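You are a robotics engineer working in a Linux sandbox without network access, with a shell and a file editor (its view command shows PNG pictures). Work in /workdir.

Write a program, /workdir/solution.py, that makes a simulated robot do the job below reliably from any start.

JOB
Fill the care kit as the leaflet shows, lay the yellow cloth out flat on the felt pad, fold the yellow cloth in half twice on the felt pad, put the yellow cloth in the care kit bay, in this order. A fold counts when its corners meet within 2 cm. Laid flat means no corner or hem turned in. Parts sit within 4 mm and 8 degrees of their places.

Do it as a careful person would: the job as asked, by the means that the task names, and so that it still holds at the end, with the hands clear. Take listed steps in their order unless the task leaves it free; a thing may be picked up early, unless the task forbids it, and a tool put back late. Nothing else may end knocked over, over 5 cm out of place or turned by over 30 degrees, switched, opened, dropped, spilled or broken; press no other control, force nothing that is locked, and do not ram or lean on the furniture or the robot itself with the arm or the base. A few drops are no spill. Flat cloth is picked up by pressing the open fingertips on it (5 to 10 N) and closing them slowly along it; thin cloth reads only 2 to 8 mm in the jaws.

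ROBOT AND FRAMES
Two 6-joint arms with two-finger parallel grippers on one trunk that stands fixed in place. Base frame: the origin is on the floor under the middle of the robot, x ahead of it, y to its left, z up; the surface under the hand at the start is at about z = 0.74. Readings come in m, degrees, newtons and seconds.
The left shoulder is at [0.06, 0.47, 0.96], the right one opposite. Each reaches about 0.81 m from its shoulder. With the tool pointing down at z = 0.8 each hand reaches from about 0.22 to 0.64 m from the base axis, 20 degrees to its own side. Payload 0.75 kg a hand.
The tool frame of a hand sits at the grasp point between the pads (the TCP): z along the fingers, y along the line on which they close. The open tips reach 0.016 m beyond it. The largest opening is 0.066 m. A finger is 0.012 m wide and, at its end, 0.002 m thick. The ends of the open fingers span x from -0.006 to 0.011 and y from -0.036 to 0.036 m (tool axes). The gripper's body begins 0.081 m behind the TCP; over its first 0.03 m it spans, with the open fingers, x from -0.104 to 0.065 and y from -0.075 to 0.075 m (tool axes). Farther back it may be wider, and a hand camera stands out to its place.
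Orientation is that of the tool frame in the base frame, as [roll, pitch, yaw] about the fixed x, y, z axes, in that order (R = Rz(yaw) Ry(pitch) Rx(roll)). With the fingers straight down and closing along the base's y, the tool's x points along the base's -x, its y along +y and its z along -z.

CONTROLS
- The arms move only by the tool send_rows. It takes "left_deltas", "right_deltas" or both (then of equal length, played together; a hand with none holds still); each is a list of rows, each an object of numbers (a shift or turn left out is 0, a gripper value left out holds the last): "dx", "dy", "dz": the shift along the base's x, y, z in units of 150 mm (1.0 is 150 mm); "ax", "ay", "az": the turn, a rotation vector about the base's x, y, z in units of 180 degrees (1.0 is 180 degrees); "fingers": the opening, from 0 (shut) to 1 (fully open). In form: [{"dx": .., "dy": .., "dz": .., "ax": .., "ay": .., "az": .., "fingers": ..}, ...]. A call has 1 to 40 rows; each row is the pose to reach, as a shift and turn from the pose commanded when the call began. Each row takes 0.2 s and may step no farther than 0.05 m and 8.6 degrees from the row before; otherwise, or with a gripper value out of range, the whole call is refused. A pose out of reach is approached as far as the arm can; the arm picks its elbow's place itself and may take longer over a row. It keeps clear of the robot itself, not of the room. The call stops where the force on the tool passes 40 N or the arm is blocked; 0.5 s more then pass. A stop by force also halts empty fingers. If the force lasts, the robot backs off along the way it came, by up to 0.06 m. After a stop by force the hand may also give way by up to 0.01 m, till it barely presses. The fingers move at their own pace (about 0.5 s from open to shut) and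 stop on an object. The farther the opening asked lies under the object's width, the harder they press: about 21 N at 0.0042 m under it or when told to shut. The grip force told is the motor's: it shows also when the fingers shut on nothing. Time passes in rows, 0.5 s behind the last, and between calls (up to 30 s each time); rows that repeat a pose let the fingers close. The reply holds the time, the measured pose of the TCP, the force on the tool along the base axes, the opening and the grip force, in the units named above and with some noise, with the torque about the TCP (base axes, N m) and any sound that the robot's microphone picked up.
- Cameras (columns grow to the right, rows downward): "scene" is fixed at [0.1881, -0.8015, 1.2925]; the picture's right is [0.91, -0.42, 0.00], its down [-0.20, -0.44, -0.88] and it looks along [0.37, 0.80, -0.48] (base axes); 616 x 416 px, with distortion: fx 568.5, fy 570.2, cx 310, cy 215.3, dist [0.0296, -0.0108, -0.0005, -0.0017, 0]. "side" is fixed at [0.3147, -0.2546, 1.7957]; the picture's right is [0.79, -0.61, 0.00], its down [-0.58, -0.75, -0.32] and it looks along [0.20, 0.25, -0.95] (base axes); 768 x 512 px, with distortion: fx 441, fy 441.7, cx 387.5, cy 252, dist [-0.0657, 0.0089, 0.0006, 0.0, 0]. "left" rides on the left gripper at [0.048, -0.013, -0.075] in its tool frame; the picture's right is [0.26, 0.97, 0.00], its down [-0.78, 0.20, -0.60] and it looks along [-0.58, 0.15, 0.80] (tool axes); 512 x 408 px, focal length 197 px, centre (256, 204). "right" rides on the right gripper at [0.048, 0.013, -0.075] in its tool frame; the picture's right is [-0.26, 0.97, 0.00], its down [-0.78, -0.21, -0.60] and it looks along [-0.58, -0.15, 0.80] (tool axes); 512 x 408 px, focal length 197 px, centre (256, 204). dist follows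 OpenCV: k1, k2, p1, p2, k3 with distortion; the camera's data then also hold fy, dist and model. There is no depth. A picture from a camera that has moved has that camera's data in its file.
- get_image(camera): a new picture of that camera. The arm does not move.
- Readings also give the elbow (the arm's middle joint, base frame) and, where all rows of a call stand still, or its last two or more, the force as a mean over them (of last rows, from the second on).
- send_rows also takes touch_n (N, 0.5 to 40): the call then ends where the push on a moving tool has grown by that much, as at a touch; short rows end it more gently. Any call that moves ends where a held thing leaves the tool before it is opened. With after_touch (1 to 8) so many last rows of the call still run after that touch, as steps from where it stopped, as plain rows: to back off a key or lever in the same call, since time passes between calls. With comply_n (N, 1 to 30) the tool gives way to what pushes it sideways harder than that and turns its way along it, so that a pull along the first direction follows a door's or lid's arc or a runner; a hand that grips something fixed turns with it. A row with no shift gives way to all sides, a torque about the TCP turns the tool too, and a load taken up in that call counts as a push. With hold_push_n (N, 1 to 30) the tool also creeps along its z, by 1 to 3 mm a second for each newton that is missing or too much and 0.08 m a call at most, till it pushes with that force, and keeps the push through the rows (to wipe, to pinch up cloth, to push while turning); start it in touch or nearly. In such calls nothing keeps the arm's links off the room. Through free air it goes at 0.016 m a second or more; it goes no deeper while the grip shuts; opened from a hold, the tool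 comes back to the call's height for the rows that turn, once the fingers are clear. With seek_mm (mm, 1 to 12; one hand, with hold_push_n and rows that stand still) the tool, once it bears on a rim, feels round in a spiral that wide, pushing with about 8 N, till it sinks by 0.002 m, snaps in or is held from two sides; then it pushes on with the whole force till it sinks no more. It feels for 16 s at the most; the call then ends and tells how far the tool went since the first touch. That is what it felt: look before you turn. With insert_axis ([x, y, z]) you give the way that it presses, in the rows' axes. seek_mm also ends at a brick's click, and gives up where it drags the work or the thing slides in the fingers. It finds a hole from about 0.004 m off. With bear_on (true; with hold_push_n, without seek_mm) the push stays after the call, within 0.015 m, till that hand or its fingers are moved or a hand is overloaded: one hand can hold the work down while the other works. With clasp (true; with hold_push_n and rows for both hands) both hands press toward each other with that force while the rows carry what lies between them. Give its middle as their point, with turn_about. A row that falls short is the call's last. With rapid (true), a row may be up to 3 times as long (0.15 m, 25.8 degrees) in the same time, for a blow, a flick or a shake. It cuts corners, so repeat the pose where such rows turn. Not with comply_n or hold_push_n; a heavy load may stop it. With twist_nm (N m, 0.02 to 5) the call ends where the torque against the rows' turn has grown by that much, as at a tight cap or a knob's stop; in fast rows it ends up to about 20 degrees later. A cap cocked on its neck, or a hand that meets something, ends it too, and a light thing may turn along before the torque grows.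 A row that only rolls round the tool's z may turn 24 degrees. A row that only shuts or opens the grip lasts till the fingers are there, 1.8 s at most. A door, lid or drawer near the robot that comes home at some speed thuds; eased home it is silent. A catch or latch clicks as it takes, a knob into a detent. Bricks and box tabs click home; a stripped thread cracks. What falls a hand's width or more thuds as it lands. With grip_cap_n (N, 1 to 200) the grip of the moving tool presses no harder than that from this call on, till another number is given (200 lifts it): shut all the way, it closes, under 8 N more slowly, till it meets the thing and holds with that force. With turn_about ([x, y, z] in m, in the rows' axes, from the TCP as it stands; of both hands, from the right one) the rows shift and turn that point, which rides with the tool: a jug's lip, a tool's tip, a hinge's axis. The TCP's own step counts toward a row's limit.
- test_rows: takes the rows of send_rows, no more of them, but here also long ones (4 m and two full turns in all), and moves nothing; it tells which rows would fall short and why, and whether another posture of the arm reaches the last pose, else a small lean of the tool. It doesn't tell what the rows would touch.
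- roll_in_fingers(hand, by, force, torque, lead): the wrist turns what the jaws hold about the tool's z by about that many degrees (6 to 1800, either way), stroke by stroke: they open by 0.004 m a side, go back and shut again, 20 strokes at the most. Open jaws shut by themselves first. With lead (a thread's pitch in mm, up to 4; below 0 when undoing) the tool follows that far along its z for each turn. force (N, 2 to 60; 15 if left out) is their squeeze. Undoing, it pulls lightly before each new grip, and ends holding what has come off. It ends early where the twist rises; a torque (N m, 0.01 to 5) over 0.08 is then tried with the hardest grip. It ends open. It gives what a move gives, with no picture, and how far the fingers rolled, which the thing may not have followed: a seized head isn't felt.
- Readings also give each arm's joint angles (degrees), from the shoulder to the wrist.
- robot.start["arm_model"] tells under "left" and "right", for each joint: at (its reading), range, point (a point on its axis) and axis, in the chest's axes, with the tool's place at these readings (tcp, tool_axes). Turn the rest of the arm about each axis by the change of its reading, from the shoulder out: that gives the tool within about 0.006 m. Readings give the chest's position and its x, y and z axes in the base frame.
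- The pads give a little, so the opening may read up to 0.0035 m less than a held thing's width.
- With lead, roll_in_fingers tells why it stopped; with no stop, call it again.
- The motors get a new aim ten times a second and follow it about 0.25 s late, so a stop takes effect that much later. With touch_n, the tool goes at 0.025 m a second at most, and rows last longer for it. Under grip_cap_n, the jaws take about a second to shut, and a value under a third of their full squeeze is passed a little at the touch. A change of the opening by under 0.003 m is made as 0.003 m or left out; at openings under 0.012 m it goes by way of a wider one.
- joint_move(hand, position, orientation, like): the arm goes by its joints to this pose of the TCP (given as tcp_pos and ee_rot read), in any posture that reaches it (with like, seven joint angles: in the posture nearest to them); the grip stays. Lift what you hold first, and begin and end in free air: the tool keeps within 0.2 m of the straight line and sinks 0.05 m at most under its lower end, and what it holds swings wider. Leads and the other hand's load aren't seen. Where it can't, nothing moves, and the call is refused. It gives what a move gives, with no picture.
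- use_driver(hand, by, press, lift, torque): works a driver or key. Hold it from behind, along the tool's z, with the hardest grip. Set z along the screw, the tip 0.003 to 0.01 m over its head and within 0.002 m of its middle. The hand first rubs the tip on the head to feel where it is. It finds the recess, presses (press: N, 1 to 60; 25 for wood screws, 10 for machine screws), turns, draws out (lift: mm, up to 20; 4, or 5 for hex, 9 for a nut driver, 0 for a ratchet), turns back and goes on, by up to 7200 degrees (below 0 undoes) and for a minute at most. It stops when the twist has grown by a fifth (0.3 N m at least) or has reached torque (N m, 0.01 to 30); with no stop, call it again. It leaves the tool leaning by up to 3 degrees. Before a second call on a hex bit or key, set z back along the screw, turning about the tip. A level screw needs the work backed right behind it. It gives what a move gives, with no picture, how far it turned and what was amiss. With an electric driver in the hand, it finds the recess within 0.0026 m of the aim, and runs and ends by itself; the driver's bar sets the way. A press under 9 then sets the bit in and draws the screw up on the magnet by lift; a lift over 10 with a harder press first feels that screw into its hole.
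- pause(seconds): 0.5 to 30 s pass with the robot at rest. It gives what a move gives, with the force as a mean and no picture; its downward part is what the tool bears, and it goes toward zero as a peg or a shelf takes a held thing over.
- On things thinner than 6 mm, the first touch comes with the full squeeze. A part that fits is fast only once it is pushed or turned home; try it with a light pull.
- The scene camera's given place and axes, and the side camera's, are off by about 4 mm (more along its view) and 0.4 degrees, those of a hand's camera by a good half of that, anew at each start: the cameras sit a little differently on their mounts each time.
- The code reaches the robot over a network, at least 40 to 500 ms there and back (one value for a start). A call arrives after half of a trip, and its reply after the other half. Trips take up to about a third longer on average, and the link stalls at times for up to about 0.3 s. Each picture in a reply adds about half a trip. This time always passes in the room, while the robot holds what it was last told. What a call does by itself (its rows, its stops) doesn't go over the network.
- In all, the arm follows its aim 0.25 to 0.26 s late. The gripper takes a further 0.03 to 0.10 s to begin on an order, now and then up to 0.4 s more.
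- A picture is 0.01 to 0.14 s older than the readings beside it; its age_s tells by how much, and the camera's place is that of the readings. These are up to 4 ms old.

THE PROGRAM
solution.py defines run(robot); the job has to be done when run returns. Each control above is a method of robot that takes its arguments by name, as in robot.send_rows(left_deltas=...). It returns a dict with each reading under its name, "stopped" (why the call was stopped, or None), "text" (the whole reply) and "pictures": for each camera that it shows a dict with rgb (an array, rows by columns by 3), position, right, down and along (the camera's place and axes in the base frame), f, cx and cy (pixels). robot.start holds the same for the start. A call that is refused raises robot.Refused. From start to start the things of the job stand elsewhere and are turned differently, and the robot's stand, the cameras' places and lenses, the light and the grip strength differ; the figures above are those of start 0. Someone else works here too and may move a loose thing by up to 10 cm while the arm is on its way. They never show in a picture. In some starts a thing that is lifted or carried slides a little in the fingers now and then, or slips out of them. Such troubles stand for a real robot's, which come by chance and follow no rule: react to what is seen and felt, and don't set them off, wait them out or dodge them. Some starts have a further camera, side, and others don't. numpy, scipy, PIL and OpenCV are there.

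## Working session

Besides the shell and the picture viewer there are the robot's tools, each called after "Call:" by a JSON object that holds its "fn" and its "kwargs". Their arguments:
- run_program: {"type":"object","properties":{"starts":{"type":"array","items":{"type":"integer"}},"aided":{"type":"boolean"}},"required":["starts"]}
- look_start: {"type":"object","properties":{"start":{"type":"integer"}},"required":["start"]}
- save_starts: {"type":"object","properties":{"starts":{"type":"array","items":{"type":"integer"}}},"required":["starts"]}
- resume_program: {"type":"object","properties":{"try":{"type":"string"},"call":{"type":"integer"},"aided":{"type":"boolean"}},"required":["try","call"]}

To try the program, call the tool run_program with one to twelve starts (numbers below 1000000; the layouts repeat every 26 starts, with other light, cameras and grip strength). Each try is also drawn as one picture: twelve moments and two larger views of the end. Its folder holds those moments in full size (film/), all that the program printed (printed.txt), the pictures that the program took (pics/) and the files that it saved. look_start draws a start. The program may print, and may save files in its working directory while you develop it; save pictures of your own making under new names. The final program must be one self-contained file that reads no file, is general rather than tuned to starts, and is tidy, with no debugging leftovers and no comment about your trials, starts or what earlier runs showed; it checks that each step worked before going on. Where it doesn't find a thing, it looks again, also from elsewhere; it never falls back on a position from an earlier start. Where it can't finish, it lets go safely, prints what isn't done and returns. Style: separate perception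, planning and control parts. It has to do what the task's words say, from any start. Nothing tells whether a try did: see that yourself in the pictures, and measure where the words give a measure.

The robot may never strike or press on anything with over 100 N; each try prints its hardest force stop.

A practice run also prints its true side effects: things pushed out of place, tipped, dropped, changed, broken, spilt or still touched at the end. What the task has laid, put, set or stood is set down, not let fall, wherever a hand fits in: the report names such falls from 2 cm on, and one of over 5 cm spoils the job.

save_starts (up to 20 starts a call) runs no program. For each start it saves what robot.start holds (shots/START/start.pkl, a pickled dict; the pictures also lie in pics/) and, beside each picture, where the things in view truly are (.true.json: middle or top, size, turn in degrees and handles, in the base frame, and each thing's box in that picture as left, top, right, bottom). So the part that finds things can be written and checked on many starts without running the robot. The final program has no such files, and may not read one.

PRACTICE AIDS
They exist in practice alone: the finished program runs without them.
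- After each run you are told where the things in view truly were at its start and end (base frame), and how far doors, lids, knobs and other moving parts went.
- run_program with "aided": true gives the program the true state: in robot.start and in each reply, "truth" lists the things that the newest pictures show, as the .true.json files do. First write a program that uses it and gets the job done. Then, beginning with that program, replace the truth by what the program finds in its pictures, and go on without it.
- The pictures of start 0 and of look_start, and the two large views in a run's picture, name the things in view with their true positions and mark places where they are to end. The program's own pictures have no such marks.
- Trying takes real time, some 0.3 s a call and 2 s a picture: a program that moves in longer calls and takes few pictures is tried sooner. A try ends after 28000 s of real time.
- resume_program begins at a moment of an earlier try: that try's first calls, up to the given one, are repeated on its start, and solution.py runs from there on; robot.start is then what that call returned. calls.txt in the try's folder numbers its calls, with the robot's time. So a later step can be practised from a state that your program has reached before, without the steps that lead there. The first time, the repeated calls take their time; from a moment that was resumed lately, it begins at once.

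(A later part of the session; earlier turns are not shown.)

```bash
cd /workdir/dev; cat src/c_sight.py src/e_control.py src/f_job.py
```

```text
# ======================================================================================
# Perception: the cloth's silhouette and its corners
# ======================================================================================

CELL = 0.001
CELLS = np.stack(np.meshgrid(np.arange(0.12, 0.80, CELL), np.arange(-0.45, 0.72, CELL), [TABLE]), -1)[:, :, 0]


def bearing(vector):
    return np.arctan2(vector[1], vector[0])


def fit_line(points):
    """A point of the line through points, its direction from the first to the last, and their largest distance from it."""
    middle = points.mean(0)
    along = np.linalg.svd(points - middle, full_matrices=False)[2][0]
    along *= np.sign(along @ (points[-1] - points[0]))
    return middle, along, np.abs(np.cross(points - middle, along)[:, 2]).max()


@dataclass
class Corner:
    """A corner of the silhouette, with the directions and straight lengths of the two edges that leave it.

    Its flaw is under 1 where it looks like a corner of the cloth that lies open."""

    point: np.ndarray
    edges: np.ndarray
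    lengths: np.ndarray
    angle: float
    flaw: float

    @staticmethod
    def straight(point, inward):
        """A point of an edge, taken as a corner."""
        return Corner(point, np.array([inward, inward]), np.zeros(2), np.pi, np.inf)

    @property
    def inward(self):
        return unit(self.edges.sum(0))


class Cloth:
    """The largest yellow patch in some views, as it lies on the table. `cut` marks where its outline is out of sight."""

    def __init__(self, views, scene):
        cells = scene.ground(CELLS) + UP * 0.002
        total, weight = 0, 1e-6
        for view in views:
            tray = np.zeros_like(view.clear)
            view.paint(tray, scene.things["tray"].pose.apply(TRAY.corners), 1, margin=1)
            yellow = view.yellowness() - 0.22 - 0.06 * tray
            trust = np.minimum(cv2.distanceTransform(view.clear.astype(np.uint8), cv2.DIST_L2, 3) / 20, 1) ** 2
            laid = sample(np.dstack([yellow, trust]), view.project(cells))
            total, weight = total + laid[..., 0] * laid[..., 1], weight + laid[..., 1]
        self.unseen = ndimage.binary_dilation(weight < 1e-3, iterations=3)
        patch = cv2.morphologyEx((total / weight > 0.001).astype(np.uint8), cv2.MORPH_OPEN, np.ones((3, 3)))
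        contours = cv2.findContours(patch, cv2.RETR_EXTERNAL, cv2.CHAIN_APPROX_NONE)[0]
        contour = max(contours, key=cv2.contourArea, default=np.zeros((1, 1, 2), np.int32))
        self.area = (cv2.contourArea(contour) + len(contour) / 2) * CELL ** 2
        self.patch = cv2.drawContours(np.zeros_like(patch), [contour], 0, 1, -1)
        self.found, self.corners = self.area > 0.03 ** 2, []
        if self.found:
            self.middle = cells[self.patch > 0].mean(0)
            self._trace(contour[::-1, 0])
            self.corners = [corner for corner in map(self._corner, self._bends()) if corner]

    def _trace(self, contour):
        """The outline, anticlockwise, in steps of one cell."""
        points = ndimage.gaussian_filter1d(CELLS[contour[:, 1], contour[:, 0]], 1.2, axis=0, mode="wrap")
        way = np.r_[0, np.cumsum(np.linalg.norm(np.diff(points, axis=0), axis=1))]
        steps = np.arange(0, way[-1], CELL)
        self.outline = np.stack([np.interp(steps, way, values) for values in points.T], -1)
        self.cut = np.interp(steps, way, self.unseen[contour[:, 1], contour[:, 0]]) > 0

    def _bends(self):
        before, after = self.outline - np.roll(self.outline, 14, 0), np.roll(self.outline, -14, 0) - self.outline
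        turn = np.arctan2(np.cross(before, after)[:, 2], (before * after).sum(1))
        return np.flatnonzero((turn > 35 * DEG) & (turn == ndimage.maximum_filter1d(turn, 31, mode="wrap")))

    def _corner(self, index):
        arms = [(index + way * np.arange(300)) % len(self.outline) for way in (1, -1)]
        if any(self.cut[arm[:20]].any() for arm in arms):
            return None
        middles, edges, wobbles = map(np.array, zip(*[fit_line(self.outline[arm[6:30]]) for arm in arms]))
        angle = np.arccos(np.clip(edges[0] @ edges[1], -1, 1))
        meeting = middles[0] + edges[0] * np.linalg.lstsq((edges * [[1], [-1]]).T, middles[1] - middles[0], rcond=None)[0][0]
        tip = self.outline[index]
        blunt = np.linalg.norm(self.outline - meeting, axis=1).min()
        lengths = []
        for arm, middle, edge in zip(arms, middles, edges):
            offsets = self.outline[arm[6:]] - middle
            astray = (np.abs(np.cross(offsets, edge)[:, 2]) > 0.003 + 0.12 * np.abs(offsets @ edge)) | self.cut[arm[6:]]
            lengths.append((6 + np.argmax(np.r_[astray, True])) * CELL)
        flaw = max(abs(angle - np.pi / 2) / (18 * DEG), blunt / 0.005, wobbles.max() / 0.0022)
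        return Corner(meeting if blunt < 0.004 else tip, edges, np.array(lengths), angle, flaw)

    def covers(self, point, within):
        """Whether the cloth lies near a point, as far as that can be seen."""
        near = np.linalg.norm((CELLS - point)[..., :2], axis=-1) < within
        return bool(self.patch[near].any() or self.unseen[near].any())

    def corner_near(self, point, within):
        """The least flawed corner near a point, or None."""
        near = [corner for corner in self.corners if np.hypot(*(corner.point - point)[:2]) < within]
        return min(near, key=lambda corner: corner.flaw + np.hypot(*(corner.point - point)[:2]) / within, default=None)

    def tip(self, direction):
        """What sticks out farthest in a direction, as a corner."""
        point = self.outline[np.argmax(np.where(self.cut, -np.inf, self.outline @ direction))]
        return self.corner_near(point, 0.02) or Corner.straight(point, -direction)

    def box(self):
        """The least rectangle round it: the pose of its middle, turned by 45 degrees at most, and its sides."""
        centre, _, angle = cv2.minAreaRect(self.outline[:, :2].astype(np.float32))
        pose = upright(*centre, self.middle[2], wrap(angle * DEG, np.pi / 2))
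        return pose, np.ptp(pose.local(self.outline), axis=0)[:2]

    def quadrangle(self):
        """Its near right, far right, far left and near left corner."""
        return [self.tip(heading_vector(self.box()[0].yaw + turn * DEG)) for turn in (-135, -45, 45, 135)]

    def beyond(self, pose, half):
        """How far it sticks out of a rectangle."""
        return (np.abs(pose.local(self.outline)[:, :2]) - half).max()

    def folds(self):
        """How often it is neatly folded in half, the first crease lying across; None if it lies otherwise."""
        corners, sides = self.quadrangle(), self.box()[1] / CLOTH_SIDE
        area = self.area / CLOTH_SIDE ** 2
        LOG("shape", round(area, 3), (sides * 280).round(), [round(1000 * np.linalg.norm(a.point - b.point)) for a, b in zip(corners, corners[1:] + corners)], round(area / sides.prod(), 2), [round(float(corner.flaw), 1) for corner in corners], [TRUE(corner.point) and TRUE(corner.point)[:2] for corner in corners], REL())
        hems = [np.linalg.norm(a.point - b.point) for a, b in zip(corners, np.roll(corners, 1))]
        if area > 0.93 and min(hems) > 0.258 and all(corner.flaw < 1.6 for corner in corners):
            return 0
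        for folds, nominal in ((1, [0.5, 1]), (2, [0.5, 0.5])):
            if np.abs(sides - nominal).max() < 0.075 and area > 0.83 * sides.prod():
                return folds
        return None

    def agrees(self, earlier):
        """Whether what is seen of the outline lies where it lay."""
        seen = self.outline[~self.cut][::4] if self.found else []
        return len(seen) > 10 and np.percentile(cdist(seen, earlier.outline[::4]).min(1), 70) < 0.012


def REL():
    pass


def table_edge(view):
    """How near to the robot the table is seen to reach."""
    bare = sample((view.likelihood("table") > 10) * view.clear, view.project(CELLS))
    wide = np.flatnonzero((bare > 0.5).sum(0) * CELL > 0.2)
    return CELLS[0, wide[0], 0] if len(wide) else np.inf


# ======================================================================================
# Control: one arm, moved to true poses in spite of its soft joints and their friction
# ======================================================================================

STIRRED = "left the tool"      # a stop that also comes where cloth only shifts in the fingers


class Mishap(Exception):
    """A step did not work out."""


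class Interrupted(Mishap):
    """The robot refused a motion, or ended it early."""


class Link:
    """The robot's controls, with its newest readings and, as far as they are known, the commanded poses by hand."""

    def __init__(self, robot):
        self.robot, self.readings, self.aims = robot, robot.start, {}

    def call(self, control, **arguments):
        try:
            self.readings = getattr(self.robot, control)(**arguments)
        except self.robot.Refused as refusal:
            return f"refused: {refusal}"
        if self.readings["stopped"]:
            LOG("  STOPPED", self.readings["stopped"][:70])
            self.aims.clear()
        return self.readings["stopped"]

    def picture(self, camera):
        return self.robot.get_image(camera=camera)["pictures"][camera]


class Arm(Hand):
    """Moves a hand. The commanded pose leads the true one by sag and friction."""

    SAG = np.array([0, 0.175, 0.155, 1.1, 0.6, 0]) * DEG              # per N m of the links' weight
    GIVE = np.array([0.175, 0.175, 0.155, 1.1, 0.6, 1.1]) * DEG       # per N m of load
    FRICTION = np.array([0.15, 0.11, 0.36, 0.17, 0.18, 0.13]) * DEG
    LOADED_FRICTION = np.array([0, 0.11, 0, 0, 0, 0]) * DEG           # per N m of the links' weight
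    NEGLIGIBLE = np.array([0.04, 0.05, 0.06, 0.15, 0.15, 0.2]) * DEG

    @property
    def aim(self):
        return self.link.aims.get(self.hand) or self.kin.forward(self.lead(self.posture, 0))

    def lead(self, posture, way, push=None):
        """The command under which the joints come to rest at a posture, pushing with a force at the tips."""
        torque = -self.kin.gravity_torque(posture)
        friction = self.FRICTION + self.LOADED_FRICTION * np.abs(torque)
        aim = posture - self.offsets + self.SAG * torque + way * friction
        if push is not None:
            aim = aim + self.GIVE * (self.kin.jacobian(posture)[3:].T @ push)
        return aim

    def swing(self, posture):
        """Goes by the joints to a posture, through free air."""
        aim = self.lead(posture, np.sign(posture - self.posture))
        pose = self.kin.forward(aim)
        stopped = self.link.call(
            "joint_move", hand=self.hand, position=pose.p.tolist(), like=np.insert(aim / DEG, 2, 0).tolist(),
            orientation=Rotation.from_matrix(pose.R).as_euler("xyz", degrees=True).tolist())
        if not stopped:
            self.link.aims[self.hand] = pose
        elif stopped.startswith("refused") or STIRRED in stopped:
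            LOG("  by rows", stopped[:60], (self.posture / DEG).round(), (posture / DEG).round())
            self.follow(np.linspace(self.posture, posture, int(np.abs(posture - self.posture).max() / (5 * DEG)) + 2)[1:])
        else:
            raise Interrupted(stopped)

    def _send(self, aims, gaps=None):
        perform({self: aims}, gaps)

    def script(self, postures, push=None):
        """The commands that pass through postures. Each moving joint is led by its friction, and eased at the end."""
        aims, resting = [], self.posture
        for posture in postures:
            moving = np.abs(posture - resting) > self.NEGLIGIBLE
            aims.append(self.lead(posture, np.sign(posture - resting) * moving, push))
            resting = np.where(moving, posture, resting)
        return aims + [aims[-1]] + ([self.lead(resting, 0)] if push is None else [])

    def follow(self, postures, push=None, gap=None):
        aims = self.script(postures, push)
        self._send(aims, [gap] * len(aims))

    def line(self, poses, pace, origin=None):
        """The postures along straight lines from a posture through poses, at most `pace` apart."""
        near = self.posture if origin is None else origin
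        postures, start = [], self.kin.forward(near)
        for end in poses:
            step = start.step_to(end)
            count = int(max(np.linalg.norm(step[3:]) / pace, np.linalg.norm(step[:3]) / (6 * DEG))) + 1
            for share in np.arange(1, count + 1) / count:
                near = self.kin.inverse(start.nudged(step * share), near, reach=0.6035, margin=1.5 * DEG)
                if near is None:
                    raise Interrupted("a pose on the way is out of reach")
                postures.append(near)
            start = end
        return postures

    def glide(self, *poses, pace=0.025, push=None, gap=None):
        self.follow(self.line(poses, pace), push, gap)

    def settle(self, pose, point, tolerance=0.0006, tries=3):
        """Edges up on a pose, by the three big joints, till a point of the tool is where that pose puts it."""
        for _ in range(tries):
            now = self.pose.apply(point)
            miss = pose.apply(point) - now
            if np.hypot(*miss[:2]) < tolerance and abs(miss[2]) < 2.5 * tolerance:
                break
            axes, points, _, _ = self.kin.chain(self.posture)
            levers = np.vstack([np.cross(axes, now - points)[:3].T, 0.02 * np.eye(3)])
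            change = np.linalg.lstsq(levers, np.r_[miss, 0, 0, 0], rcond=None)[0]
            self.follow([self.posture + np.r_[change, 0, 0, 0]])

    def grip(self, gap):
        """Sets the opening, with the arm at ease."""
        self._send([self.lead(self.posture, 0)] * 2, [None, gap])


def perform(scripts, gaps=None):
    """Sends each arm its commanded postures as rows, in step. It goes on where a thing has stirred in the fingers."""
    arms, stirs = list(scripts), 0
    link = arms[0].link
    rows = [([arm.kin.forward(posture) for arm, posture in zip(arms, postures)], gap)
            for postures, gap in zip(zip(*scripts.values()), gaps or itertools.repeat(None))]
    while rows:
        origins = [arm.aim for arm in arms]
        rows = list(in_short_steps(origins, rows))
        batch = rows[:40]
        stopped = link.call("send_rows", **{arm.hand + "_deltas": [as_row(origins[i].step_to(aims[i]), gap) for aims, gap in batch]
                                            for i, arm in enumerate(arms)})
        if not stopped:
            link.aims.update(zip([arm.hand for arm in arms], batch[-1][0]))
            rows = rows[len(batch):]
        elif STIRRED in stopped and stirs < 8:
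            row = re.search(r"row (\d+)", stopped)
            rows, stirs = rows[min(int(row[1]) if row else len(batch), len(rows) - 1):], stirs + 1
        else:
            raise Interrupted(stopped)


def in_short_steps(last, rows):
    """Rows of poses and an opening, with more put in where a step is too long."""
    for aims, gap in rows:
        steps = np.array([a.step_to(b) for a, b in zip(last, aims)])
        count = int((np.linalg.norm(steps.reshape(-1, 2, 3), axis=2) / [7.5 * DEG, 0.044]).max()) + 1
        for done in range(1, count + 1):
            yield [aim.nudged(step * done / count) for aim, step in zip(last, steps)], gap
        last = aims


def as_row(step, gap):
    row = dict(zip(["ax", "ay", "az", "dx", "dy", "dz"], (step / np.repeat([np.pi, 0.15], 3)).tolist()))
    return row if gap is None else row | {"fingers": float(np.clip(gap / OPENING, 0, 1))}


# ======================================================================================
# The job
# ======================================================================================


class Job:
    def __init__(self, robot):
        self.link = Link(robot)
        self.calibration = Calibration(("left", "right"), Scene.LANDMARKS)
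        self.left, self.right = self.arms = [Arm(self.link, hand, self.calibration) for hand in ("left", "right")]
        self.scene = Scene(self.link, self.calibration)
        self.parked = set()
        self.held = None

    # ---- getting about

    def other(self, arm):
        return self.left if arm is self.right else self.right

    def obstacles(self, arm):
        return self.scene.others() + [Limb(self.other(arm))]

    def travel(self, arm, posture):
        """Swings an arm to a posture. The other one makes way if it has to, and can."""
        other = self.other(arm)
        if other.gap > 0.02 and clearance(arm.kin, np.linspace(arm.posture, posture, 12)[3:], OPENING, [Limb(other)]).min() < 0.01:
            self.park(other)
        self.parked.discard(arm)
        for stop in route(arm.kin, arm.posture, posture, self.obstacles(arm), self.held):
            arm.swing(stop)

    def park(self, arm):
        if arm not in self.parked:
            pose = Pose(tool_rotation(0, 15 * DEG), np.array([0.38, arm.kin.shoulder[1], 1.0]))
            for stop in route(arm.kin, arm.posture, arm.kin.inverse(pose, Kinematics.EASY), self.obstacles(arm)):
                arm.swing(stop)
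            self.parked.add(arm)

    def look_at(self, arm, target, distance, turn=0, lean=5, alone=True):
        if alone:
            self.park(self.other(arm))
        posture = viewpoint(arm, np.array(target), distance, turn * DEG, lean * DEG, self.obstacles(arm))
        if posture is None:
            raise Mishap("there is no place to look from")
        self.travel(arm, posture)
        if arm.gap < OPENING - 0.002:
            arm.grip(OPENING)
        return self.scene.look(arm)

    # ---- the survey

    def find_landmark(self, name, arm, targets):
        for target in targets:
            if self.scene.find_landmark(name, arm, self.look_at(arm, [*target, TABLE], 0.38)):
                return self.scene.things[name].pose.p
        raise Mishap(f"the {name} is not found")

    def survey(self):
        """Finds the things, and calibrates each arm by views of them from unlike postures."""
        tray = self.find_landmark("tray", self.right, [(0.53, -0.08), (0.5, 0.1), (0.55, -0.3)])
        for view in ((0.28, 60, 0), (0.30, -50, 20), (0.33, 0, 40)):
            self.look_at(self.right, tray, *view)
        for view in ((0.32, 0, 15), (0.30, -40, 35)):
            self.look_at(self.left, tray, *view)
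        pad = self.find_landmark("pad", self.left, [(0.55, tray[1] + 0.32), (0.55, 0.4), (0.5, 0.15)])
        views = [self.look_at(self.left, pad, *view) for view in ((0.30, 60, 0), (0.30, -60, 10), (0.33, 20, 30))]
        views += self.overview()
        self.scene.find("leaflet", views)
        views = views[3:]
        for name in ["stick block"] + [part.name for part in PARTS if not part.swatch]:
            self.scene.find(name, views)
        self.scene.find_sticks(views)

    def overview(self):
        x, y, _ = self.scene.things["tray"].pose.p
        return [self.look_at(self.right, [x + ahead, y + aside, TABLE], 0.30, turn, 5)
                for ahead, aside, turn in ((-0.07, -0.2, 0), (0.1, -0.15, 50), (0.15, -0.22, 0))]

    # ---- the parts

    def pick(self, part, grasp):
        arm, planned = grasp.arm, self.scene.things[part.name].pose
        held = Thing(part.shape, grasp.tool.inverse() @ planned)
        hover = hover_pose(arm.kin, grasp, self.scene.others())
        self.park(self.other(arm))
        arm.grip(grasp.gap)
        self.travel(arm, arm.kin.inverse(aloft(hover), grasp.posture, reach=0.6035))
        arm.glide(hover)
        if not self.scene.refine(part.name, self.scene.look(arm)):
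            raise Mishap(f"the {part.name} is no longer where it was")
        tool = self.scene.things[part.name].pose @ held.pose.inverse()
        arm.glide(tool.raised(0.02), tool, pace=0.015)
        arm.settle(tool, PADS, tolerance=0.0008, tries=2)
        arm.grip(0)
        miss = tool.step_to(arm.pose)
        miss = np.r_[(tool.R.T @ miss[:3]) * [1, 1, 0], (tool.R.T @ miss[3:]) * [1, 0, 1]]
        held = Thing(part.shape, Pose(rot_exp(miss[:3]), miss[3:]).inverse() @ held.pose)
        del self.scene.things[part.name]
        LOG(f"  gripped {arm.gap * 1000:.1f} of {grasp.width * 1000:.1f}")
        self.held = held
        arm.glide(arm.pose.raised(0.02), pace=0.007)
        self.check_hold(arm, grasp.width)

    def check_hold(self, arm, width):
        if abs(arm.gap - width + 0.0015) > 0.004:
            self.held = None
            raise Mishap("the part is not in the fingers")
        held = self.scene.fit_held(arm.pose, self.scene.look(arm, self.held), self.held)
        if held is None:
            raise Mishap("the part is not made out in the fingers")
        self.held = held

    def insert(self, part, grasp, nominal):
        arm = grasp.arm
        seat = self.scene.things["tray"].pose.inverse() @ grasp.tool @ nominal
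        depth = TRAY_HEIGHT - part.pocket.bottom

        def tool(height):
            return (self.scene.things["tray"].pose @ seat).raised(depth + height) @ self.held.pose.inverse()

        arm.glide(aloft(arm.pose, self.held))
        self.travel(arm, arm.kin.inverse(aloft(tool(0), self.held), grasp.posture, reach=0.6035))
        arm.glide(tool(0.02))
        self.check_hold(arm, grasp.width)
        for attempt in range(9):
            arm.glide(tool(0.004), pace=0.01)
            self.check_hold(arm, grasp.width)
            aside = 0.0013 * heading_vector(2.4 * attempt) * (attempt > 1)
            arm.settle(tool(0.003).shifted(aside), self.held.pose.p)
            LOG("  before", self.foot(arm, seat) - [0, 0, 1000 * depth])
            arm.glide(tool(-0.0055).shifted(aside), pace=0.004)
            LOG("  down", self.foot(arm, seat) - [0, 0, 1000 * depth])
            if self.foot(arm, seat)[2] < 1000 * depth - 2:
                arm.glide(tool(-depth - 0.0005), pace=0.004)
                LOG("  floor", self.foot(arm, seat))
                if self.foot(arm, seat)[2] < 3.5:
                    break
        self.calibration.loosen("tray", [0.2 * DEG, 0.0007, 0.0007])
        arm.grip(grasp.gap)
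        self.held = None
        self.scene.riders[part.name] = seat
        arm.glide(arm.pose.raised(0.02), pace=0.007)
        arm.glide(aloft(arm.pose))
        self.scene.look(arm)

    def foot(self, arm, seat):
        return ((self.scene.things["tray"].pose.local((arm.pose @ self.held.pose).p) - seat.p) * 1000).round(1)

    def bring(self, part):
        start = self.scene.things[part.name].pose
        goal = self.scene.things["tray"].pose @ part.seat
        pick, place, pose = plan_carry(self.arms, part, start, goal, self.scene.others(part.name))
        LOG(part.name, pick.hold, round(pick.cost, 1), round(place.cost, 1), pose is goal)
        self.pick(part, pick)
        self.insert(part, place, pick.tool.inverse() @ start)
```

```bash
cd /workdir/dev; cat src/d_planning.py; cat m_fill.py; cat ck.py rec.py; ls /workdir/runs/102_start0 | head -30; cat /workdir/runs/102_start0/printed.txt | tail -30
```

```text
# ======================================================================================
# Planning: clearances, grasps and places to look from
# ======================================================================================

CLEAR_HEIGHT = TABLE + 0.115      # over everything on the table but the leaflet


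def _wireframe(corners, spacing):
    """Points on all lines between corners."""
    points = [np.linspace(a, b, int(np.linalg.norm(b - a) / spacing) + 2) for a, b in itertools.combinations(corners, 2)]
    points = np.vstack(points)
    return points[np.unique(np.round(points / spacing), axis=0, return_index=True)[1]]


FINGER_POINTS = np.vstack([FINGER[0], _wireframe(FINGER[0], 0.005), _wireframe(FINGER[1][:6], 0.012)])
BODY_POINTS = np.vstack([_wireframe(np.array(list(itertools.product(*box.T))), 0.022) for box in GRIPPER]
                        + [list(itertools.product(*box.T)) for box in GRIPPER])


def finger_points(gap):
    return np.vstack([(FINGER_POINTS + [0, gap / 2, 0]) * [1, side, 1] for side in (1, -1)])


class Limb:
    """An arm where it stands, as a thing for the other one to keep clear of."""

    def __init__(self, hand):
        _, joints, _, _ = hand.kin.chain(hand.posture)
        self.balls = np.vstack([hand.pose.apply(BALLS[:, :3]), np.linspace(joints[2], joints[3], 8)])
        self.radii = np.r_[BALLS[:, 3], np.full(8, FOREARM_RADIUS)] + 0.01
        self.middle, self.extent = joints[3], 0.35

    def distance(self, points):
        return (np.linalg.norm(points[..., None, :] - self.balls, axis=-1) - self.radii).min(-1)


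def room(points, things):
    """How far points are from the table and the things."""
    free = points[..., 2] - TABLE
    for thing in things:
        near = np.linalg.norm(points - thing.middle, axis=-1) < thing.extent + 0.07
        free[near] = np.minimum(free[near], thing.distance(points[near]))
    return np.minimum(free, 0.07)


def clearance(kin, postures, gap, things, target=None):
    """For each posture, how far the arm keeps from the things. The fingers may be close to the target."""
    _, joints, R, tcp = kin.chain(postures)
    around = [*things, target] if target else things
    fingers = room(finger_points(gap) @ R.swapaxes(-1, -2) + tcp[:, None], things).min(1)
    body = room(BODY_POINTS @ R.swapaxes(-1, -2) + tcp[:, None], around).min(1)
    forearm = room(np.linspace(joints[:, 2], joints[:, 3], 8, axis=1), around).min(1) - FOREARM_RADIUS
    return np.min([fingers, body - 0.004, forearm], axis=0)


def lowest(pose, gap=OPENING, held=None):
    """The height of the lowest point of the gripper and of a thing that it holds."""
    points = [finger_points(gap), BODY_POINTS] + ([held.pose.apply(held.shape.corners)] if held else [])
    return pose.apply(np.vstack(points))[:, 2].min()


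def aloft(pose, held=None):
    """The pose raised till the hand can travel over everything."""
    return pose.raised(max(0.0, CLEAR_HEIGHT - lowest(pose, held=held)))


def workable(kin, R, p):
    """For many poses: the handier posture, and how awkward it is (infinite where there is none)."""
    options, span = kin.postures(R, p)
    strain = (np.abs(options[..., 3]) / (70 * DEG)) ** 2 + (np.abs(options[..., 5]) / (140 * DEG)) ** 4
    strain += np.maximum(0, 30 - np.abs(options[..., 4]) / DEG) / 10
    strain += (np.maximum(0, span - 0.57)[..., None] / 0.016) ** 2
    strain[~kin.within_limits(options) | (span > kin.REACH)[..., None] | (np.abs(options[..., 4]) < 10 * DEG)] = np.inf
    choice = np.argmin(strain, axis=-1)
    rows = np.arange(len(choice))
    return options[rows, choice], strain[rows, choice]


@dataclass
class Grasp:
    """A way to hold a part. Grasps of the same `hold` sit alike on the part, but for its symmetry."""

    arm: object
    hold: tuple
    tool: Pose
    posture: np.ndarray
    width: float
    gap: float
    cost: float


def grasps(arm, part, pose, things, spares):
    """All ways in which an arm can hold a part at a pose, the fingers open beyond it by one of the spares."""
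    azimuths = range(0, 360, 10 if part.shape.round else 90)
    ways = np.array(list(itertools.product(azimuths, range(0, 91, 5), part.grips)))
    R = pose.R @ tool_rotation(ways[:, 0] * DEG, ways[:, 1] * DEG)
    p = pose.apply(UP * ways[:, 2:]) - R @ PADS
    postures, costs = workable(arm.kin, R, p)
    raised, raised_costs = workable(arm.kin, R, p + UP * 0.08)
    costs += (np.maximum(0, np.abs(ways[:, 1] - 15) - 8) / 24) ** 2 + 20 * (ways[:, 2] - part.grips[0])
    usable = np.isfinite(costs + raised_costs) & (np.abs(raised - postures).max(1) < 50 * DEG) & (np.abs(R[:, 2, 1]) < 0.2)
    widths = np.round([part.width(azimuth * DEG, height) for azimuth, _, height in ways], 4)
    found = []
    for width in set(widths[usable]):
        left = np.flatnonzero(usable & (widths == width))
        for rank, spare in enumerate(spares):
            gap = min(width + spare, OPENING)
            free = clearance(arm.kin, postures[left], gap, things, Thing(part.shape, pose)) if len(left) else np.zeros(0)
            fits = free > (0.0012 if spare == spares[-1] else 0.003)
            for i, space in zip(left[fits], free[fits]):
                facing = round(ways[i, 0] % (part.symmetry / DEG)) if part.symmetry else 0
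                cost = costs[i] + max(0, 0.010 - space) / 0.006 + rank + 15 * width
                found.append(Grasp(arm, (arm.hand, facing, *ways[i, 1:]), Pose(R[i], p[i]), postures[i], width, gap, cost))
            left = left[~fits]
    return found


def pair_up(picks, places):
    """The cheapest pick and place that hold the part in the same way, as (cost, pick, place), or None."""
    picks, places = ({grasp.hold: grasp for grasp in sorted(options, key=lambda grasp: -grasp.cost)}
                     for options in (picks, places))
    pairs = [(picks[hold].cost + places[hold].cost, picks[hold], places[hold]) for hold in picks.keys() & places.keys()]
    return min(pairs, key=lambda pair: pair[0], default=None)


PICK_SPARE, PLACE_SPARE = (0.022, 0.010), (0.014, 0.005)


def plan_carry(arms, part, start, goal, things):
    """The next carry of a part toward its goal, as (pick, place, the pose that it is set down in).

    Where no one grasp does for both ends, the part is first stood on a free spot of the table."""
    picks = [grasp for arm in arms for grasp in grasps(arm, part, start, things, PICK_SPARE)]
    places = [grasp for arm in arms for grasp in grasps(arm, part, goal, things, PLACE_SPARE)]
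    if not picks or not places:
        return None
    direct = pair_up(picks, places)
    if direct and direct[0] < 16:
        return direct[1], direct[2], goal
    plans = [(direct[0] - 6, direct[1], direct[2], goal)] if direct else []
    first, second = (min(options, key=lambda grasp: grasp.cost).arm for options in (picks, places))
    spots = np.array(list(itertools.product(np.arange(0.30, 0.68, 0.02), np.arange(-0.46, 0.46, 0.02), [TABLE + 0.002])))
    space = np.min([thing.distance(spots) for thing in things], axis=0) - part.shape.radius
    stretch = np.max([np.linalg.norm(spots - arm.kin.shoulder, axis=1) for arm in (first, second)], axis=0)
    merit = np.where(space > 0.015, np.minimum(space, 0.07) - np.maximum(stretch, 0.55), -np.inf)
    for _ in range(4):
        spot = spots[np.argmax(merit)]
        merit[np.linalg.norm(spots - spot, axis=1) < 0.05] = -np.inf
        for yaw in np.arange(0, max(part.symmetry, 0.1), 22.5 * DEG):
            relay = upright(spot[0], spot[1], TABLE, yaw)
            there = pair_up(picks, grasps(first, part, relay, things, PICK_SPARE))
            onward = there and pair_up(grasps(second, part, relay, things, PICK_SPARE), places)
            if onward:
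                plans.append((there[0] + onward[0], there[1], there[2], relay))
    return min(plans, key=lambda plan: plan[0])[1:] if plans else None


def hover_pose(kin, grasp, things):
    """Where to wait before a grasp: over it, and drawn back as far as lets the camera see the part."""
    for back in (0.04, 0.03, 0.02, 0.01):
        pose = grasp.tool.shifted(UP * (0.03 + 0.04 - back) - back * grasp.tool.R[:, 2])
        posture = kin.inverse(pose, grasp.posture)
        if posture is not None and clearance(kin, posture[None], grasp.gap, things)[0] > 0.006:
            return pose
    return grasp.tool.raised(0.06)


def viewpoint(arm, target, distance, turn=0.0, lean=5 * DEG, things=()):
    """A posture, near the wished one, whose camera sees a target over the fingers."""
    outward = target - arm.kin.shoulder
    ways = np.array(list(itertools.product(np.arange(-120, 121, 10) * DEG, np.arange(-20, 71, 5) * DEG,
                                           distance * np.array([0.8, 0.9, 1, 1.15, 1.3, 1.6, 2]))))
    R = tool_rotation(np.arctan2(outward[1], outward[0]) + ways[:, 0], ways[:, 1])
    sight = arm.mount.R @ unit([0, -0.45, 1])
    p = target - R @ arm.mount.p - (R @ sight) * ways[:, 2:]
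    postures, costs = workable(arm.kin, R, p)
    costs = 0.3 * costs + ((ways[:, 0] - turn) / 0.4) ** 2 + ((ways[:, 1] - lean) / 0.25) ** 2
    costs += (np.log(ways[:, 2] / distance) / 0.15) ** 2
    for i in np.argsort(costs)[:np.isfinite(costs).sum()]:
        if lowest(Pose(R[i], p[i])) > CLEAR_HEIGHT and clearance(arm.kin, postures[i:i + 1], OPENING, things)[0] > 0.025:
            return postures[i]
    return None


def route(kin, start, end, things, held=None):
    """The postures to swing through so that the arm, and what it holds, stay clear of the things."""
    def free(a, b):
        postures = np.linspace(a, b, int(np.abs(b - a).max() / (4 * DEG)) + 3)
        space = clearance(kin, postures, OPENING, things)
        if held:
            _, _, R, tcp = kin.chain(postures)
            load = held.pose.apply(held.shape.corners[::3]) @ R.swapaxes(-1, -2) + tcp[:, None]
            space = np.minimum(space, room(load, things).min(1))
        return space.min() - min(0.015, space[0] - 0.002, space[-1] - 0.002)

    if free(start, end) >= 0:
        return [end]
    lifts = itertools.product(np.arange(0, 31, 6) * DEG, np.arange(-20, 21, 10) * DEG)
    vias = [(start + end) / 2 + [0, -shoulder, elbow, 0, 0, 0] for shoulder, elbow in lifts]
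    vias = [via for via in vias if kin.within_limits(via) and via[2] > kin.crook + 15 * DEG]
    return [max(vias, key=lambda via: min(0, free(start, via), free(via, end))), end]
import sys; sys.path.insert(0,'/workdir/dev')
from lib import *
from rec import *
import traceback,dbg
def run(robot):
    r=Rec(robot); J=Job(r)
    try:
        J.survey(); print('survey done',r.last['clock'],r.n)
        for p in PARTS:
            r.tag=p.name; J.bring(p); t=r.truth[p.name]; T=r.truth['care kit tray']
            LOG(' TRUE',(upright(*T['centre'][:2],TABLE,(T['yaw']+90)*DEG).local([*t['centre'][:2],t['foot_top_z'][0]])*1000).round(1),t['tilt'],t['yaw']-T['yaw'],T['centre'],r.last['clock'],r.n)
    except Exception: traceback.print_exc(file=sys.stdout)
    r.done(); dbg.dump()
"""checkpoints of a Job for resume_program (development only)"""
import pickle,glob,lib
def _ids():
    d={'shape:'+n:s for n,s in lib.SHAPES.items()}; d.update({'part:'+p.name:p for p in lib.PARTS}); return d
def save(job,rec,tag='',quiet=True):
    back={id(v):k for k,v in _ids().items()}; back[id(rec)]='robot'
    rec.pause(seconds=0.5)
    class P(pickle.Pickler):
        def persistent_id(s,o): return back.get(id(o))
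    keep=job.link.readings; job.link.readings=None
    P(open(f'ck_{rec.n}.pkl','wb')).dump((job,rec.n,rec.truth)); job.link.readings=keep
    lib.LOG('ck',rec.n)
def load(rec,run,n):
    ids=_ids(); ids['robot']=rec
    class U(pickle.Unpickler):
        def persistent_load(s,k): return ids[k]
    job,rec.n,truth=U(open(f'/workdir/runs/{run}/ck_{n}.pkl','rb')).load(); rec.truth=truth|rec.truth
    job.link.readings=rec.start
    if not hasattr(job.link,'aims'): job.link.aims={}
    if hasattr(job,'W'): job.W.__dict__.setdefault('flattened',0)
    return job
"""recording wrapper round the robot (development only)"""
import pickle,time,numpy as np
MODEL=pickle.load(open('/workdir/shots/0/start.pkl','rb'))['arm_model']
class Rec:
    def __init__(s,robot):
        s._r=robot; s.Refused=robot.Refused; s.start=robot.start; s.log=[]; s.n=0; s.truth={}; s.last={k:v for k,v in robot.start.items() if k!='pictures'}; s.t0=time.time(); s.tag=''
        s._t(robot.start)
    def _t(s,r):
        for t in r.get('truth') or []: s.truth[t['name']]=t
    def __getattr__(s,name):
        f=getattr(s._r,name)
        def g(**kw):
            s.n+=1; r=f(**kw); s._t(r)
            if name=='get_image':
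                c=kw['camera']; s.log.append(dict(cam=c,pic=r['pictures'][c],read=s.last,truth=dict(s.truth),tag=s.tag,n=s.n))
            else: s.last={k:v for k,v in r.items() if k not in('pictures','truth')}
            return r
        return g
    def done(s,**extra):
        pickle.dump(dict(start=s.start,log=s.log,**extra),open('log.pkl','wb')); print('real',round(time.time()-s.t0),'sim',s.last['clock'],'calls',s.n,'pics',len(s.log))
calls.txt
ck_109.pkl
ck_122.pkl
ck_133.pkl
ck_143.pkl
ck_210.pkl
ck_25.pkl
ck_352.pkl
ck_353.pkl
film
film.png
log.pkl
log.txt
pics
printed.txt
show_0029.png
show_0042.png
show_0066.png
show_0089.png
show_0113.png
show_0124.png
show_0135.png
show_0145.png
show_0216.png
show_0229.png
show_0235.png
show_0256.png
show_0276.png
show_0282.png
show_0288.png
real 1493 sim 624.2 calls 353 pics 66
```

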